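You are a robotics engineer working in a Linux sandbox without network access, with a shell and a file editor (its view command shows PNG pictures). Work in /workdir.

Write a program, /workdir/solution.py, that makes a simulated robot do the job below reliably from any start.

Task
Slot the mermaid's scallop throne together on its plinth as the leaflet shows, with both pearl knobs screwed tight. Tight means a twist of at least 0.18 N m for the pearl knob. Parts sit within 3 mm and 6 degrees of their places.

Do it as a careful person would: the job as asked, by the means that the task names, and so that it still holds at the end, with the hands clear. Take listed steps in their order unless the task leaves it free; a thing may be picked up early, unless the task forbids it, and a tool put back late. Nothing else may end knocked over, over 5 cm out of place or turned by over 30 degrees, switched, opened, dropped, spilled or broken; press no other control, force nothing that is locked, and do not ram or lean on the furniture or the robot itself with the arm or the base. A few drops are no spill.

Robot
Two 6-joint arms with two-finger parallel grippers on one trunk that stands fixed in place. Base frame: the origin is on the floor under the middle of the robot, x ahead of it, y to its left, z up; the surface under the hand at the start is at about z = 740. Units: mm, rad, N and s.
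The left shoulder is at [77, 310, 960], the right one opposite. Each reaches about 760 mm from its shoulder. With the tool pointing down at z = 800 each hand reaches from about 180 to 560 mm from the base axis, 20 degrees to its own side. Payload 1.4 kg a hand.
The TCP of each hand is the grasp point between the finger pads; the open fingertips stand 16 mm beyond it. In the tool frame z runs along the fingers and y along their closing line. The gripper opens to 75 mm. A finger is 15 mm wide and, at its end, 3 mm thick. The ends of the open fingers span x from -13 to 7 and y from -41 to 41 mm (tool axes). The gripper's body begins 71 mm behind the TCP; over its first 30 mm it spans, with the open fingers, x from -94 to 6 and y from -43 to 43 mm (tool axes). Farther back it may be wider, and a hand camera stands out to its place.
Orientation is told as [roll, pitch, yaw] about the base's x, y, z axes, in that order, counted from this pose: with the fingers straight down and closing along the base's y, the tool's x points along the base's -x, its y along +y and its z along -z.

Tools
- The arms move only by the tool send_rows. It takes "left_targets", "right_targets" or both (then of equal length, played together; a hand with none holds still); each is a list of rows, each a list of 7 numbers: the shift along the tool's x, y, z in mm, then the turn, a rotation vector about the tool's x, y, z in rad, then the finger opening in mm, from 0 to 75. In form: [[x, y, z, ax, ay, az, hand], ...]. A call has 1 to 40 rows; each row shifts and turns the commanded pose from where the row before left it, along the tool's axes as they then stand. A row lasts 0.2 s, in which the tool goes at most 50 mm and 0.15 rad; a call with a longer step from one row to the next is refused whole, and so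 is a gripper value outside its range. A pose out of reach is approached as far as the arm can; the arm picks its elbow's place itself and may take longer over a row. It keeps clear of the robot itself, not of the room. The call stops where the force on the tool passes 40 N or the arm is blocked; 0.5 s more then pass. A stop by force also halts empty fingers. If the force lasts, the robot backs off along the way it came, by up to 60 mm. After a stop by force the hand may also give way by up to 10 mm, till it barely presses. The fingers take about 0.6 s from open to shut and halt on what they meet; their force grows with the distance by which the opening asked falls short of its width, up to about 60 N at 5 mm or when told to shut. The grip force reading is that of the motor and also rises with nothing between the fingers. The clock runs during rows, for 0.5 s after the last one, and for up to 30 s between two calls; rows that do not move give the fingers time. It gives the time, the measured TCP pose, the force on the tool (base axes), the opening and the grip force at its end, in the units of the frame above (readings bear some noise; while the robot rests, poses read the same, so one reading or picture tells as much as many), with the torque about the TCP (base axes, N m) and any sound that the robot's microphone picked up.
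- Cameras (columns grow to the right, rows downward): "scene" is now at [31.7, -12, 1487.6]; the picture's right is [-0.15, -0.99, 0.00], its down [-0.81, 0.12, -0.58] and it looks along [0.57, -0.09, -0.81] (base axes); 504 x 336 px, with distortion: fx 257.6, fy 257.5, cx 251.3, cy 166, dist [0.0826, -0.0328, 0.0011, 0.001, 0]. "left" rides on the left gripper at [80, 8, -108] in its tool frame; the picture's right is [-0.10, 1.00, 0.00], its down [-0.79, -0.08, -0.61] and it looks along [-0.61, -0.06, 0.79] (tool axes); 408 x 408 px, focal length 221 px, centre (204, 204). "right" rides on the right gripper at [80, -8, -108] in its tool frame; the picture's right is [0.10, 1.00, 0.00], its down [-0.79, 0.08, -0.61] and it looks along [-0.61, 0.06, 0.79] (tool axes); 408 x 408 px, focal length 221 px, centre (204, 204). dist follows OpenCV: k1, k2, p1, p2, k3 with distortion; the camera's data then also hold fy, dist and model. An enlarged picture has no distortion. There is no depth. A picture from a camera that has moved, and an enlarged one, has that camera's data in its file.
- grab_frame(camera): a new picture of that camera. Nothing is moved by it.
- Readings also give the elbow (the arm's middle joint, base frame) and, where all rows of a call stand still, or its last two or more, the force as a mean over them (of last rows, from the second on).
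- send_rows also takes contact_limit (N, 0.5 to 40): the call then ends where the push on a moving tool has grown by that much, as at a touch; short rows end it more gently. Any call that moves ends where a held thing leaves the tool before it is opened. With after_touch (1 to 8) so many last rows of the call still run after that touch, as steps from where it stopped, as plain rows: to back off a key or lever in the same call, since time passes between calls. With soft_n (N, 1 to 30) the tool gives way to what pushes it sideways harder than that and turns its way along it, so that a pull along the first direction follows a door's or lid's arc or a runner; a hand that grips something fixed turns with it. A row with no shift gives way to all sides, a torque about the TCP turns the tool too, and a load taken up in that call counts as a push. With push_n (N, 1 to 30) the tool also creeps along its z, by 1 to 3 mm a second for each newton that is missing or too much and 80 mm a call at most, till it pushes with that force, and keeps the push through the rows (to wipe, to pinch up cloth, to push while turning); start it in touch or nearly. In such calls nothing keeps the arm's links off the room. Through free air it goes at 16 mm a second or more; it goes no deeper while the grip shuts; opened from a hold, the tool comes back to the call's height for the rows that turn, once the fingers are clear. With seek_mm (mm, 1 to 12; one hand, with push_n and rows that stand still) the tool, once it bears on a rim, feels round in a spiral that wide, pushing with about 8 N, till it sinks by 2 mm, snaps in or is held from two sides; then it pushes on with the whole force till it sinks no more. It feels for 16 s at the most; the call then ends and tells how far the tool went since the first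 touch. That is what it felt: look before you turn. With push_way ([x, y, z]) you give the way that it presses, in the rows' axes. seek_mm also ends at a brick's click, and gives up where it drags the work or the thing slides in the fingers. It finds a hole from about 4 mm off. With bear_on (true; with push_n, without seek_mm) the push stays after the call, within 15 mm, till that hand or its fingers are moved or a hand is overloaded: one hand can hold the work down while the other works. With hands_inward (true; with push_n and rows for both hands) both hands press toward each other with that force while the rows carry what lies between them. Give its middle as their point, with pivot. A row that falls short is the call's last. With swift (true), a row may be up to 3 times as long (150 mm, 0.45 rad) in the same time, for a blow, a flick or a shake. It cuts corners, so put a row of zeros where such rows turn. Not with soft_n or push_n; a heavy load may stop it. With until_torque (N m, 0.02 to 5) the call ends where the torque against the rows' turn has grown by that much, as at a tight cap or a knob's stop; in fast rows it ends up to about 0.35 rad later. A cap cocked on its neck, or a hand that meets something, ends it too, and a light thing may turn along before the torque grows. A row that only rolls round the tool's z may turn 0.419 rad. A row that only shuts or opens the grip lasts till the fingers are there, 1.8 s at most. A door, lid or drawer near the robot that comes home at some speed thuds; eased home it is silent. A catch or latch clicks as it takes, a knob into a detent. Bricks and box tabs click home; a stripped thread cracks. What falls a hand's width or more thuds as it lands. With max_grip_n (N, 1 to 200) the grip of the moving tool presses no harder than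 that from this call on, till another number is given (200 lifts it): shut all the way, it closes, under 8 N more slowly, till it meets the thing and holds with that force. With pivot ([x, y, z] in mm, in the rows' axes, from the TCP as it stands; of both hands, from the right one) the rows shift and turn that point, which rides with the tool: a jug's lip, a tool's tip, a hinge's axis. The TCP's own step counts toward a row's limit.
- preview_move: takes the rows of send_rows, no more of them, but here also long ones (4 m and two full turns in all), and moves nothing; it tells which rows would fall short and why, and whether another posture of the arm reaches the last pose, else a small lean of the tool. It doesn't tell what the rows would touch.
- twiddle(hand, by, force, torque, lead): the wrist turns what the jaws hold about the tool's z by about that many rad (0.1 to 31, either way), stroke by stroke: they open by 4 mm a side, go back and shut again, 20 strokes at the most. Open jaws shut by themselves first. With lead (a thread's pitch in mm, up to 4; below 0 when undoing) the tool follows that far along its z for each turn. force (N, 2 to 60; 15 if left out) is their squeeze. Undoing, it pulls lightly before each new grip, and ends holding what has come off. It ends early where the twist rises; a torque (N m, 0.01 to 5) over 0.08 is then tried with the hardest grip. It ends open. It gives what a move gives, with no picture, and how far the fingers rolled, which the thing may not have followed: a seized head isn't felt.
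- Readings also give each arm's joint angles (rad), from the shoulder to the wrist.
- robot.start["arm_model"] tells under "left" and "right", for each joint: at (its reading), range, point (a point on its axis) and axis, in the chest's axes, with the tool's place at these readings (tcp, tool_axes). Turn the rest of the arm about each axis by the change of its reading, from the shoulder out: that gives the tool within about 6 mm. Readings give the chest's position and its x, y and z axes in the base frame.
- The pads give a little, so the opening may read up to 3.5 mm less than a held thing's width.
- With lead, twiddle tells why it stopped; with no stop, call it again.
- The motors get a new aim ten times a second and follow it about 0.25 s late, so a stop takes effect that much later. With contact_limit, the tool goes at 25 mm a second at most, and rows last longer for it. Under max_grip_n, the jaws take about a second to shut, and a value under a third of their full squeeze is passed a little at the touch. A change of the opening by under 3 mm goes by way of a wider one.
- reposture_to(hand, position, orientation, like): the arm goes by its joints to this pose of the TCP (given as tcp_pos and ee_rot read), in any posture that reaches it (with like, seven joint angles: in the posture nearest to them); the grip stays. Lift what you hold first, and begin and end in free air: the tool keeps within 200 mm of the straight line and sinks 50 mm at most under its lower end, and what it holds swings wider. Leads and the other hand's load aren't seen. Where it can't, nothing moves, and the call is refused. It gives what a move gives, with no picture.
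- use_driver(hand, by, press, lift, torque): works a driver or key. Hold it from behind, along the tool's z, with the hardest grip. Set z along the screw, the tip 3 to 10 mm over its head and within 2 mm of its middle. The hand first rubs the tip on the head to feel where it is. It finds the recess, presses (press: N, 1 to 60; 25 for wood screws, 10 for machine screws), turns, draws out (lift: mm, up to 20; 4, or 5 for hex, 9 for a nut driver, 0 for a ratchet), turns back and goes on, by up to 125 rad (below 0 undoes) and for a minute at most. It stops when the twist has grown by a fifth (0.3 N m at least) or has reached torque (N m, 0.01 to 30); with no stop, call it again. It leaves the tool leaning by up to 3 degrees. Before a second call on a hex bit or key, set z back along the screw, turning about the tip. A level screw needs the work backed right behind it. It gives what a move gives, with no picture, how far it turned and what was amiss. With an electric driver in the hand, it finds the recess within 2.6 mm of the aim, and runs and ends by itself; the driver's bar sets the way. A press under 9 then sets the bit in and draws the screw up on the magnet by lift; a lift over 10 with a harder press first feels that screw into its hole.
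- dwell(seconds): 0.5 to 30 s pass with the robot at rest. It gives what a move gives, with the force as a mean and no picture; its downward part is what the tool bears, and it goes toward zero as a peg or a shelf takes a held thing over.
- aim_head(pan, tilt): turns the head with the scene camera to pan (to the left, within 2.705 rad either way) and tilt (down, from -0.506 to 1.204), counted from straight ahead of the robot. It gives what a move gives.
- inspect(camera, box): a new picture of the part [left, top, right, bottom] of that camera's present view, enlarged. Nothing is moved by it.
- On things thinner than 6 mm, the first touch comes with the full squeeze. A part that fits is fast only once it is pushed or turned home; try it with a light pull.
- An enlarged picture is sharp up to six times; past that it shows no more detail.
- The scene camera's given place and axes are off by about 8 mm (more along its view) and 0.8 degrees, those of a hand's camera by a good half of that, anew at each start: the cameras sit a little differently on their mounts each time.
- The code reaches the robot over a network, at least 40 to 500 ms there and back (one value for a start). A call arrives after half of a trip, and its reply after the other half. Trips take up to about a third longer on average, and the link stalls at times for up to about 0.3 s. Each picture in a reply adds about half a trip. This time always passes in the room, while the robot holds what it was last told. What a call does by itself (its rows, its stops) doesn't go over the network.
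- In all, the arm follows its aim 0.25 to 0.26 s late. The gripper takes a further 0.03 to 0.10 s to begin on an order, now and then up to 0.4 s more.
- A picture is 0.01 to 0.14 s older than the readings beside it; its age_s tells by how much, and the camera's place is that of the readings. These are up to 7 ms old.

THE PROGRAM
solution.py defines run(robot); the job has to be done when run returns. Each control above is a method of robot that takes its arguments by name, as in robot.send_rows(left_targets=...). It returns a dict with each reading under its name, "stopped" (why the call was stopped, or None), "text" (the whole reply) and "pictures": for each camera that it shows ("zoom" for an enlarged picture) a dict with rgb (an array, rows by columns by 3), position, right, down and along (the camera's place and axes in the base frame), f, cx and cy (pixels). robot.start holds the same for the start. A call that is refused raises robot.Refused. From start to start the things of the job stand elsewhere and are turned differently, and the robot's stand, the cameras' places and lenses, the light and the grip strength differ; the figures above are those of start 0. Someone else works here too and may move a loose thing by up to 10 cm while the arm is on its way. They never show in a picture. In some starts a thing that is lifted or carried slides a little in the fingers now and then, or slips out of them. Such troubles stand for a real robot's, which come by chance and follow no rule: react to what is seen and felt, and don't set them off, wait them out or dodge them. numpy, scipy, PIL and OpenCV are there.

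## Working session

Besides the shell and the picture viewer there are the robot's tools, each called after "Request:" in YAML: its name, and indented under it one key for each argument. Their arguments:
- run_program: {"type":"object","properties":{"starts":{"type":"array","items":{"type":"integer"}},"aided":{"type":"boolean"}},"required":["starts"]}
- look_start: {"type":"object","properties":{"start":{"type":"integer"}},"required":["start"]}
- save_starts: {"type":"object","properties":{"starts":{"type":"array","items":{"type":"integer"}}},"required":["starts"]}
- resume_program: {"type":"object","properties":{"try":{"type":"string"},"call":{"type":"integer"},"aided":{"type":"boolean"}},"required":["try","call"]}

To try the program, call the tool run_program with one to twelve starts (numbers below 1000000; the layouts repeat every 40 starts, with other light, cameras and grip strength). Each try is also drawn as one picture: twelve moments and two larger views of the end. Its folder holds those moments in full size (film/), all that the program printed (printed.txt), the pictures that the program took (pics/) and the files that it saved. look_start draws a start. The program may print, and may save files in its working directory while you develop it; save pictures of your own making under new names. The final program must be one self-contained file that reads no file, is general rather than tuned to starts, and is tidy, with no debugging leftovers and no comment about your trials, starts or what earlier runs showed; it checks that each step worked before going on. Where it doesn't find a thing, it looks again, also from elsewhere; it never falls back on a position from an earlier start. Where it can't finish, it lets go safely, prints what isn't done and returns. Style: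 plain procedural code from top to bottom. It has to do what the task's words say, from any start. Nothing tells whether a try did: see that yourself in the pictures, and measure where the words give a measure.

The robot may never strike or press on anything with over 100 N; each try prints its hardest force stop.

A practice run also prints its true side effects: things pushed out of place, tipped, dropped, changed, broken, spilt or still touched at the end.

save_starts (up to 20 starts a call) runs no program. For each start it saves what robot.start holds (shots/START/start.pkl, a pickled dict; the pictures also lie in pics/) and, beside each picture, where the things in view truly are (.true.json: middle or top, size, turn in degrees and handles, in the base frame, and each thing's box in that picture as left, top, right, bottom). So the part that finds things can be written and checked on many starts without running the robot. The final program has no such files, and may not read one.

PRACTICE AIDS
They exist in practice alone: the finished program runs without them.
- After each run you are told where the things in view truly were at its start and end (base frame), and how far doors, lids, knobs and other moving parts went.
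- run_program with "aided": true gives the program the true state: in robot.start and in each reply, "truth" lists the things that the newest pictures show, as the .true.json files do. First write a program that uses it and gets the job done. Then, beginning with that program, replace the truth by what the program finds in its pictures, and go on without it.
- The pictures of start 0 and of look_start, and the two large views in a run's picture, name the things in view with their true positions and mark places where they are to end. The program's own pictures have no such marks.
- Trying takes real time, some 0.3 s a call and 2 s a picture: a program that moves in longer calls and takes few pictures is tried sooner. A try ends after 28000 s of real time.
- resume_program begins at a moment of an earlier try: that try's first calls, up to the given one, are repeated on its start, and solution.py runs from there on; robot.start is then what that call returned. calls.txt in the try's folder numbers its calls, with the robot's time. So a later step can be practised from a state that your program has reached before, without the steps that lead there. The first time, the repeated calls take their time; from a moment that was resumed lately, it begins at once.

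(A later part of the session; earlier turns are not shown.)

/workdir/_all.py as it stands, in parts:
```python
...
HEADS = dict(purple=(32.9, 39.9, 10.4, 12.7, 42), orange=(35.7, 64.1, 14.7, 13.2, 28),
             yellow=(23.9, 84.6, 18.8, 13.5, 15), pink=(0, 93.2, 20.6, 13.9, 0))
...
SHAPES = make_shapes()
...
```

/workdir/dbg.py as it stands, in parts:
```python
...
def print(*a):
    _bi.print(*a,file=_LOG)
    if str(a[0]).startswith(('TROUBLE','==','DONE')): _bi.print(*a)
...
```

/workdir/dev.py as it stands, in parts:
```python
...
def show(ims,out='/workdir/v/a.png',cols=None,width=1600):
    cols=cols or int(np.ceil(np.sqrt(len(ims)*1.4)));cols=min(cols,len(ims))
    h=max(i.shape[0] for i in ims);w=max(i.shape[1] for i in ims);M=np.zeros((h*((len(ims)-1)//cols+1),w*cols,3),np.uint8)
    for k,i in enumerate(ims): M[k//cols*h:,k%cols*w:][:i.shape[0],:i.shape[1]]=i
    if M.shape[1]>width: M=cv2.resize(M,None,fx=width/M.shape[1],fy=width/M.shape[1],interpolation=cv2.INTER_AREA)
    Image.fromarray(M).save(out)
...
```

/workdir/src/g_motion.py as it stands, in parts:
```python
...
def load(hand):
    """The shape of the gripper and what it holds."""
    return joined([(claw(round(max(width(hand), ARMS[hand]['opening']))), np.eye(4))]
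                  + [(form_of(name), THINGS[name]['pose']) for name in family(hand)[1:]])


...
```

```bash
cd /workdir && cut -c1-150 runs/027_start1/log.txt | grep -v "travel\|spot\|F .*0\. .*0\. .*0\.\] want" | sed -n '1,70p'
```

```text
== resumed 026_start1/state_trouble.pkl 1.1
    remeasure seat True share [95] sd  [ 0.7  0.8  0.1 -0.1 -0.1  0. ] o1
PLACED [896s #528] seat [0.7 0.8 0.1] [-0.1 -0.1  0. ] [(array([ 1.2,  0.8, 91. ]), 0, 0)]
TAKE [896s #528] purple 1 left tilt 30 reach [31.4]
    sight left True share [68] sd [0.1 0.1 0.1 0.1 0.1 0. ] err [  5.9 -11.6  -2. ] [ 2.7 -2.4 -2.6] 
    remeasure purple 1 True share [82 95]  [-0.1  0.1 -0.1 -0.9  0.3  0. ] o2
   at grip [907s #533] [-0.8  0.3  0.1  0.2 -0.3  0.2]
   taken [910s #535] width 4.9
    sight left True share [82] sd [0.8 0.6 0.8 0.6 0.4 0.4] err [  9.1 -13.   -0.2] [ 1.7 -3.1 -0.8] 
    in_hand purple 1 [81. 82.] [-0.6  0.3  0.2  0.1 -0.3 -0. ] o3
   gauged [915s #538] [ 3.2  0.1 52.1] [ 7.7 -5.4 -0.1]
    sight left True share [80] sd [0.7 0.4 0.6 0.3 0.4 0.3] err [  9.4 -13.4   0.1] [ 1.9 -3.  -0.8] 
    in_hand purple 1 [78. 84.] [-0.1  0.  -0.2  0.2  0.3  0.1] o4
   gauged [919s #542] [ 4.  -0.3 27.4] [ 8.  -4.4  0.5]
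     bring 545 F [-0.  0. -2.] want [-1.9 -0.   0. ] miss [-0.4 -1.1 -0.3] ang [ 8.1 -5.3  0.6] lag [-0.9  4.9 -8.7]
     bring 546 F [-0.  -2.5 -2. ] want [-1.9 -3.4 -1. ] miss [-0.6 -2.3  0.4] ang [ 7.6 -4.9  0.2] lag [-19.3   3.  -14.5]
     bring 547 F [-2.  -1.2 -2. ] want [-6.4 -3.4 -4. ] miss [-0.2 -0.3  0.8] ang [ 8.4 -4.8  0.5] lag [-14.5  18.9 -20.3]
     bring 548 F [-1. -1. -3.] want [-6.4 -3.4 -7. ] miss [-1.8  0.6 -1.1] ang [0.9 0.6 0.1] lag [-11.4  11.4 -15. ]
     wiggled [-1.2  0.5  0.6] [0.5 0.  0.4]
    sight left True share [77] sd [0.4 0.2 0.4 0.1 0.2 0.1] err [  9.  -14.   -0.5] [ 1.8 -3.3 -1.1] 
    in_hand purple 1 [81. 98.] [ 0.2 -0.1  0.1  0.  -0.2 -0. ] o5
   gauged [933s #551] [-0.2 -0.2  0.7] [ 0.7 -0.3  0.4]
    sight left True share [75] sd [0.5 0.6 0.6 0.5 0.4 0.4] err [  8.7 -14.3  -1.3] [ 1.9 -3.1 -1.1] 
    remeasure purple 1 True share [82 96]  [0.7 0.2 0.5 0.3 2.4 0.1] o6
PLACED [939s #556] purple 1 [0.7 0.2 0.5] [0.3 2.4 0.1] [(array([ 82.3,  40.8, 120. ]), 0, 3)]
== state purple1 [939s #556] real 84
TAKE [939s #556] purple 2 left tilt 5 reach [39.6]
    sight left True share [71] sd [0.1 0.1 0.1 0.1 0.1 0.1] err [ 4.4 -9.7 -1.3] [ 1.7 -1.6 -2.4] 
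    remeasure purple 2 True share [82 97]  [ 0.1  0.   0.2  0.4 -0.2  0.5] o7
   at grip [954s #562] [ 0.3 -0.4  0.4 -0.1 -0.1 -0.2]
   taken [957s #564] width 5.0
    sight left True share [89] sd [0.1 0.1 0.2 0.1 0.1 0.1] err [  8.8 -13.1   0.9] [ 1.8 -2.4 -2.1] 
    in_hand purple 2 [84. 93.] [ 0.2  0.2  0.3 -0.1 -0.   0.1] o8
   gauged [967s #567] [ 2.1  0.2 50.1] [-8.3 -4.7 -0.2]
    sight left True share [87] sd [0.1 0.1 0.2 0.1 0.1 0.1] err [  8.  -14.5   1.1] [ 1.8 -2.4 -2.3] 
    in_hand purple 2 [77. 90.] [ 0.1 -0.1 -0.1 -0.  -0.3 -0. ] o9
   gauged [971s #571] [ 2.2  0.7 26.2] [-7.9 -5.1 -0.6]
     bring 574 F [ 0. -0. -2.] want [-1.9  0.   0. ] miss [ 0.2  0.8 -0. ] ang [-8.  -5.  -0.3] lag [ 0.3  3.8 -8.2]
     bring 575 F [-0.   2.5 -2. ] want [-1.9  3.4 -1. ] miss [-0.5  2.8  0.7] ang [-7.6 -4.7 -0.7] lag [-15.5   4.4 -11. ]
     bring 576 F [-2.   1.2 -2. ] want [-6.4  3.4 -4. ] miss [0.  3.  3.6] ang [-7.7 -4.7 -0.9] lag [ -0.5 -10.8 -12.5]
     bring 577 F [-1.  1. -3.] want [-6.4  3.4 -7. ] miss [-0.4  2.7 -7. ] ang [ 0.1 -0.5 -0. ] lag [-2.9  0.2 -4.1]
     wiggled [0.6 0.9 0.2] [-0.3 -0.1 -0.1]
    sight left True share [84] sd [0.1 0.1 0.2 0.1 0.1 0.1] err [  8.4 -13.8   0.9] [ 1.7 -2.7 -2.2] 
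    in_hand purple 2 [77. 90.] [-0.2  0.1  0.1 -0.1  0.2  0.1] o10
   gauged [985s #580] [0.4 0.2 1. ] [-0.6 -0.1 -0.1]
    sight left True share [86] sd [0.1 0.1 0.2 0.1 0.1 0.1] err [  8.4 -13.5  -0.4] [ 1.8 -2.5 -2.4] 
    remeasure purple 2 True share [89 77]  [0.4 0.1 0.8 0.5 2.7 0.7] o11
PLACED [991s #585] purple 2 [0.4 0.1 0.8] [0.5 2.7 0.7] [(array([-80.3,  40.6, 120. ]), -180, 3), (array([ 82.3,  40.8, 120. ]), 0, 3)]
== state purple2 [991s #585] real 164
TAKE [991s #585] orange 1 left tilt 30 reach [36.7]
    sight left True share [62] sd [0.1 0.1 0.1 0.1 0.1 0. ] err [  5.6 -13.5  -1.6] [ 2.5 -2.3 -2.5] 
    remeasure orange 1 True share [89 96]  [ 0.3  0.1  0.2  0.2 -0.3  0.2] o12
   at grip [999s #591] [ 0.3  0.9 -1.2 -0.2  0.  -0.1]
   taken [1002s #593] width 5.2
    sight left True share [74] sd [0.8 0.4 0.8 0.4 0.4 0.3] err [  7.5 -13.1   0.9] [ 1.8 -3.6 -0.5] 
    in_hand orange 1 [81. 93.] [-0.9  0.2  0.3  0.1 -0.7  0. ] o13
   gauged [1007s #596] [ 4.3 -3.4 52.3] [ 8.6 -5.9  0.3]
    sight left True share [79] sd [0.5 0.3 0.4 0.2 0.2 0.2] err [  8.1 -14.   -0.2] [ 1.8 -3.3 -0.9] 
    in_hand orange 1 [80. 90.] [-0.3  0.1 -0.3  0.1  0.5 -0.1] o14
   gauged [1011s #600] [ 3.6  0.2 25.6] [ 7.3 -4.4  0.4]
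     bring 603 F [-0.  0. -2.] want [-1.9 -0.   0. ] miss [-4.9 -1.2 -0.7] ang [ 7.8 -4.6  0.5] lag [ 0.   3.6 -6.8]
     bring 604 F [ 0.  -2.5 -2. ] want [-1.9 -3.4 -1. ] miss [-2.9 -2.5 -2.1] ang [ 7.4 -4.8  0.4] lag [-19.8   3.3 -11. ]
     bring 605 F [-2.  -1.2 -2. ] want [-6.4 -3.4 -4. ] miss [-1.4  0.6  0.2] ang [ 8.2 -5.1  0.7] lag [-15.9  20.2 -19. ]
     bring 606 F [-1. -1. -3.] want [-6.4 -3.4 -7. ] miss [-1.4 -0.1 -1.6] ang [ 0.5 -0.2 -0. ] lag [-10.7  13.2 -13.6]
     wiggled [-0.8  0.2  0.3] [ 0.4 -0.4  0.1]
    sight left True share [71] sd [0.4 0.2 0.4 0.1 0.2 0.1] err [  9.1 -14.5  -0.6] [ 1.7 -3.1 -0.9] 
    in_hand orange 1 [80. 97.] [-0.2 -0.2  0.9  0.2  0.2  0.3] o15
   gauged [1026s #609] [0.1 0.3 0.1] [ 0.2 -0.2  0. ]
    sight left True share [74] sd [0.6 0.5 0.7 0.4 0.4 0.4] err [  8.3 -14.1  -0.6] [ 1.7 -2.9 -1. ] 
    remeasure orange 1 True share [79 95]  [ 0.5  0.5 -0.2 -0.   3.   0.1] o16
```

```bash
cd /workdir && grep "PLACED\|TAKE\|wiggled" runs/027_start1/log.txt | cut -c1-170; python3 - <<'E'
from dev import *
for c in HEADS:
    P=np.vstack(SHAPES[c]['solids']);print(c,(P.min(0)+P.max(0))/2)
import json
print(json.load(open(sorted(glob.glob('shots/1/pics/*scene*.true.json'))[0]))[:1] if glob.glob('shots/1/pics/*scene*.true.json') else '')
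fs=sorted(glob.glob('runs/027_start1/o0*_1.jpg'))[-1:]+sorted(glob.glob('runs/027_start1/o0*_0.jpg'))[-1:]
show([np.array(Image.open(f).convert('RGB')) for f in fs],cols=2,width=1400)
E
```

```text
PLACED [896s #528] seat [0.7 0.8 0.1] [-0.1 -0.1  0. ] [(array([ 1.2,  0.8, 91. ]), 0, 0)]
TAKE [896s #528] purple 1 left tilt 30 reach [31.4]
     wiggled [-1.2  0.5  0.6] [0.5 0.  0.4]
PLACED [939s #556] purple 1 [0.7 0.2 0.5] [0.3 2.4 0.1] [(array([ 82.3,  40.8, 120. ]), 0, 3)]
TAKE [939s #556] purple 2 left tilt 5 reach [39.6]
     wiggled [0.6 0.9 0.2] [-0.3 -0.1 -0.1]
PLACED [991s #585] purple 2 [0.4 0.1 0.8] [0.5 2.7 0.7] [(array([-80.3,  40.6, 120. ]), -180, 3), (array([ 82.3,  40.8, 120. ]), 0, 3)]
TAKE [991s #585] orange 1 left tilt 30 reach [36.7]
     wiggled [-0.8  0.2  0.3] [ 0.4 -0.4  0.1]
PLACED [1033s #614] orange 1 [ 0.5  0.5 -0.2] [-0.   3.   0.1] [(array([ 64.8,  40.4, 133. ]), 0, 3)]
TAKE [1033s #614] orange 2 left tilt 10 reach [62.]
     wiggled [ 0.6  0.1 -0.2] [ 0.2 -0.4  0.3]
PLACED [1090s #644] orange 2 [ 0.1 -0.4  0. ] [ 0.2  2.6 -0.1] [(array([-62.9,  41. , 133. ]), -180, 3), (array([ 65. ,  41.4, 133. ]), 0, 3)]
TAKE [1090s #644] yellow 1 left tilt 30 reach [45.4]
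     wiggled [-0.1 -0.9 -0.5] [-0.   0.2 -0.5]
PLACED [1133s #675] yellow 1 [ 0.4  0.4 -0.7] [-0.3  3.2  0.2] [(array([ 40.3,  40.5, 144. ]), 0, 3)]
TAKE [1133s #675] yellow 2 left tilt 15 reach [26.4]
     wiggled [ 0.3 -0.2 -0.6] [-0.5  0.2 -0.4]
PLACED [1194s #705] yellow 2 [-0.1 -0.2 -0.2] [-0.5  2.5 -0. ] [(array([ 40.3,  40.5, 144. ]), 0, 3), (array([-38.5,  39.9, 144. ]), -180, 3)]
purple [17.51  0.   17.75]
orange [20.36  0.   30.75]
yellow [16.35  0.   41.25]
pink [ 0.    0.   45.55]Traceback (most recent call last):
  File "<stdin>", line 5, in <module>
KeyError: slice(None, 1, None)
```

View /workdir/v/a.png

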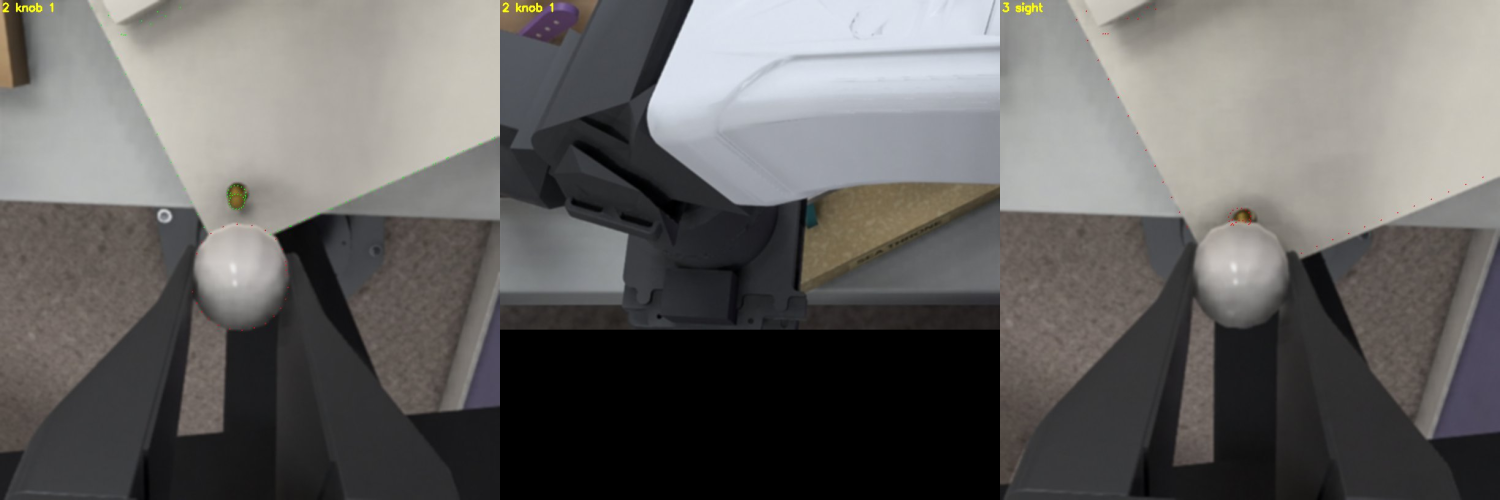

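```bash
cd /workdir; wc -l src/*.py *.py | head -60; cat build.py
```

```text
    58 src/a_geometry.py
   140 src/b_shapes.py
   169 src/c_vision.py
    72 src/d_arm.py
   173 src/e_world.py
   173 src/f_survey.py
   151 src/g_motion.py
    93 src/h_sight.py
   206 src/i_plan.py
   177 src/j_handle.py
   152 src/k_fit.py
    34 src/l_start.py
   100 src/m_knob.py
    28 src/n_job.py
  1726 _all.py
     5 build.py
   110 dbg.py
    33 dev.py
    66 exp.py
    52 kin.py
    11 lay.py
    25 m1.py
    32 m10.py
    27 m11.py
    17 m12.py
     9 m13.py
     8 m14.py
    20 m15.py
    21 m16.py
    23 m17.py
     9 m18.py
    24 m2.py
    24 m3.py
    10 m4.py
    31 m5.py
    32 m6.py
    27 m7.py
    38 m8.py
    25 m9.py
    14 main1.py
     9 main2.py
   130 meas.py
    14 mont.py
     5 ov.py
  1849 solution.py
    61 x1.py
    43 x2.py
  6256 total
"""build.py main.py : src/[a-y]*.py + main -> solution.py"""
import glob,sys
src=''.join(open(f).read() for f in sorted(glob.glob('/workdir/src/[a-y]_*.py')))
for f in sys.argv[1:]: src+='\n\n'+open(f).read()
open('/workdir/solution.py','w').write(src)
```

```bash
cd /workdir; cat src/a_geometry.py src/b_shapes.py
```

```text
"""Builds the scallop throne: panels, rails, seat, knobs, ribs and cushion, in the leaflet's order."""
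from functools import lru_cache
from itertools import product

import cv2
import numpy as np
from numpy.lib.stride_tricks import sliding_window_view
from scipy.spatial import ConvexHull
from scipy.spatial.transform import Rotation


# ---------------------------------------------------------------- poses (4 x 4, mm)

def frame(x=0., y=0., z=0., roll=0., pitch=0., yaw=0.):
    """The pose at a place, turned by degrees about x, then y, then z."""
    a, b, c = np.radians((roll, pitch, yaw))
    sa, ca, sb, cb, sc, cc = np.sin(a), np.cos(a), np.sin(b), np.cos(b), np.sin(c), np.cos(c)
    return np.array([[cc * cb, cc * sb * sa - sc * ca, cc * sb * ca + sc * sa, x],
                     [sc * cb, sc * sb * sa + cc * ca, sc * sb * ca - cc * sa, y],
                     [-sb, cb * sa, cb * ca, z],
                     [0, 0, 0, 1]])


def inv(pose):
    back = np.eye(4)
    back[:3, :3] = pose[:3, :3].T
    back[:3, 3] = -pose[:3, 3] @ pose[:3, :3]
    return back


def from_step(step):
    """The pose for a shift and a rotation vector."""
    pose = frame(*step[:3])
    pose[:3, :3] = Rotation.from_rotvec(step[3:]).as_matrix()
    return pose


def to_step(pose):
    return np.r_[pose[:3, 3], Rotation.from_matrix(pose[:3, :3]).as_rotvec()]


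def carry(pose, points):
    return np.asarray(points, float) @ pose[:3, :3].T + pose[:3, 3]


def heading(pose):
    return np.degrees(np.arctan2(pose[1, 0], pose[0, 0]))


def gap(a, b):
    """The distance (mm) and the angle (degrees) between two poses."""
    step = to_step(inv(a) @ b)
    return np.linalg.norm(step[:3]), np.degrees(np.linalg.norm(step[3:]))


def wrap(degrees):
    return (degrees + 180) % 360 - 180


# ---------------------------------------------------------------- shapes of the things
# A shape holds convex solids, which block sight and motion, and points along its edges. An edge point is a row of
# place, direction, the normals of its two faces and its kind.

CREASE, RIM, OUTLINE = 0, 1, 2


def edge(a, b, first, second, kind=CREASE, step=4., least=1):
    a, b = np.array(a, float), np.array(b, float)
    length = np.linalg.norm(b - a)
    count = max(least, round(length / step))
    along = (np.arange(count) + 1.5) / (count + 2)
    return np.c_[a + along[:, None] * (b - a), np.tile(np.r_[(b - a) / length, first, second, kind], (count, 1))]


def ring(x, y, radius, sides=16):
    return [(x + radius * np.cos(a), y + radius * np.sin(a)) for a in np.arange(sides) * 2 * np.pi / sides]


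def oblong(x, y, length, width):
    return [(x + i * length / 2, y + j * width / 2) for i, j in ((-1, -1), (1, -1), (1, 1), (-1, 1))]


def layers(outline, *heights):
    return np.array([(x, y, z) for z in heights for x, y in outline], float)


def rim(outline, z, least=4):
    """The edges round a hole, which is darker than the face that it is in."""
    points = layers(outline, z)
    return np.vstack([edge(a, b, (0, 0, 1), (0, 0, 1), RIM, 4., least) for a, b in zip(points, np.roll(points, -1, 0))])


def prism(outline, low, high, step=4., least=1):
    """The edges of an anticlockwise outline raised from low to high."""
    points = layers(outline, 0)
    sides = np.roll(points, -1, 0) - points
    normals = np.cross(sides, (0, 0, 1)) / np.linalg.norm(sides, axis=1)[:, None]
    rows = []
    for point, side, normal, before in zip(points, sides, normals, np.roll(normals, 1, 0)):
        for z, face in ((low, -1), (high, 1)):
            rows.append(edge(point + (0, 0, z), point + side + (0, 0, z), (0, 0, face), normal, CREASE, step))
        rows.append(edge(point + (0, 0, low), point + (0, 0, high), before, normal,
                         CREASE if before @ normal < .8 else OUTLINE, step, least))
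    return np.vstack(rows)


def rounded(points, step=3.):
    """The edges of a smooth convex solid, which show only where they are its outline."""
    hull = ConvexHull(points)
    normals = hull.equations[:, :3]
    return np.vstack([edge(*hull.points[np.intersect1d(hull.simplices[i], hull.simplices[j])], normals[i], normals[j],
                           OUTLINE, step)
                      for i, near in enumerate(hull.neighbors) for j in near
                      if i < j and normals[i] @ normals[j] < .9999])


def bounds(solid):
    """The planes of a convex solid's faces and of the box round it."""
    box = np.vstack([np.c_[np.eye(3), -solid.max(0)], np.c_[-np.eye(3), solid.min(0)]])
    return np.unique(np.vstack([ConvexHull(solid).equations, box]).round(5), axis=0)


def shape(edges, solids):
    return dict(edges=np.vstack(edges), solids=solids, planes=[bounds(solid) for solid in solids])


def moved_edges(pose, edges):
    turned = (edges[:, 3:12].reshape(-1, 3) @ pose[:3, :3].T).reshape(-1, 9)
    return np.c_[carry(pose, edges[:, :3]), turned, edges[:, 12]]


def moved_planes(pose, planes):
    return planes @ inv(pose)


def plate(outline, pieces, step=6.):
    """A 6 mm plate that stands in its x-z plane."""
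    upright = frame(roll=90)
    return shape([moved_edges(upright, prism(outline, -3, 3, step, 5))],
                 [carry(upright, layers(piece, -3, 3)) for piece in pieces])


def notched_plate(length, height, notch, top):
    """A plate with two notches, 15 mm deep, in its top or bottom; its origin is the middle of its foot."""
    stops = (length / 2, notch + 3.4, notch - 3.4, 3.4 - notch, -3.4 - notch, -length / 2)
    levels = (0, 0, 15, 15, 0, 0, 15, 15, 0, 0)
    outline = [(-length / 2, 0), (length / 2, 0)] + [(x, height - z) for x, z in zip(np.repeat(stops, 2)[1:-1], levels)]
    pieces = [oblong(0, height / 2 - 7.5, length, height - 15)]
    pieces += [oblong((a + b) / 2, height / 2, a - b, height) for a, b in zip(stops[::2], stops[1::2])]
    if top:
        return plate(outline, pieces)
    return plate([(-x, height - z) for x, z in outline], [[(-x, height - z) for x, z in piece] for piece in pieces])


def rib_plate(x, z, half, cap, lean):
    """A rib that leans to +x, given by its head; its origin is the middle of its shoulder."""
    head = carry(frame(x, z, yaw=-lean), [(half * np.cos(a), cap * np.sin(a), 0) for a in np.linspace(0, np.pi, 9)])
    blade = [(9.35, 0), *head[:, :2], (-9.35, 0)]
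    return plate([(-6, 0), (-6, -TENON), (6, -TENON), (6, 0)] + blade, [blade, oblong(0, -TENON / 2 + 1, 12, TENON + 2)], 3.)


def board(length, width, height, holes):
    outline = oblong(0, 0, length, width)
    return [prism(outline, 0, height, 6.)] + [rim(hole, height, 16 // len(hole)) for hole in holes], [layers(outline, 0, height)]


TABLE = 740.
TENON = 16.
POSTS = ((-68, -35), (68, -35))
POST_TOP = 97.
HEADS = dict(purple=(32.9, 39.9, 10.4, 12.7, 42), orange=(35.7, 64.1, 14.7, 13.2, 28),
             yellow=(23.9, 84.6, 18.8, 13.5, 15), pink=(0, 93.2, 20.6, 13.9, 0))
ROWS = (-63, -21, 21, 63)
KNOB_PROFILE = ((9.3, 0), (13.2, 4), (13.2, 17), (11.3, 21), (5.5, 24))


def make_shapes():
    shapes = {colour: rib_plate(*head) for colour, head in HEADS.items()}
    shapes['panel'] = notched_plate(90, 70, 28, True)
    shapes['rail'] = notched_plate(116, 30, 45, False)
    edges, solids = board(190, 150, 20, [oblong(x, 0, 6.8, 90.8) for x in (-45, 45)])
    shapes['plinth'] = shape(edges + [prism(ring(*post, 2.9), 20, POST_TOP - 1) for post in POSTS],
                             solids + [layers(ring(*post, 2.9, 8), 20, POST_TOP) for post in POSTS])
    edges, solids = board(170, 110, 7, [ring(*post, 3.7) for post in POSTS])
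    comb = oblong(0, 40, 156, 22)
    shapes['seat'] = shape(edges + [prism(comb, 7, 23, 6.)] + [rim(oblong(21 * k, 40, 12.8, 6.8), 23) for k in range(-3, 4)],
                           solids + [layers(comb, 6, 23)])
    shapes['rib rack'] = shape(*board(200, 160, 22, [oblong(x, y, 12.8, 7.1) for x in (-75, 25) for y in ROWS]))
    shapes['plate rack'] = shape(*board(140, 160, 16, [oblong(0, y, 122, 7.2) for y in ROWS]))
    barrel = np.vstack([layers(ring(0, 0, radius, 20), z) for radius, z in KNOB_PROFILE])
    shapes['knob'] = shape([rounded(barrel)], [barrel[::2]])
    outline = [np.sign(point) * np.abs(point) ** .5 * (42, 27) for point in ring(0, 0, 1, 32)]
    shapes['cushion'] = shape([prism(outline, 0, 16)], [layers(outline[::2], 0, 17)])
    return shapes


SHAPES = make_shapes()
```

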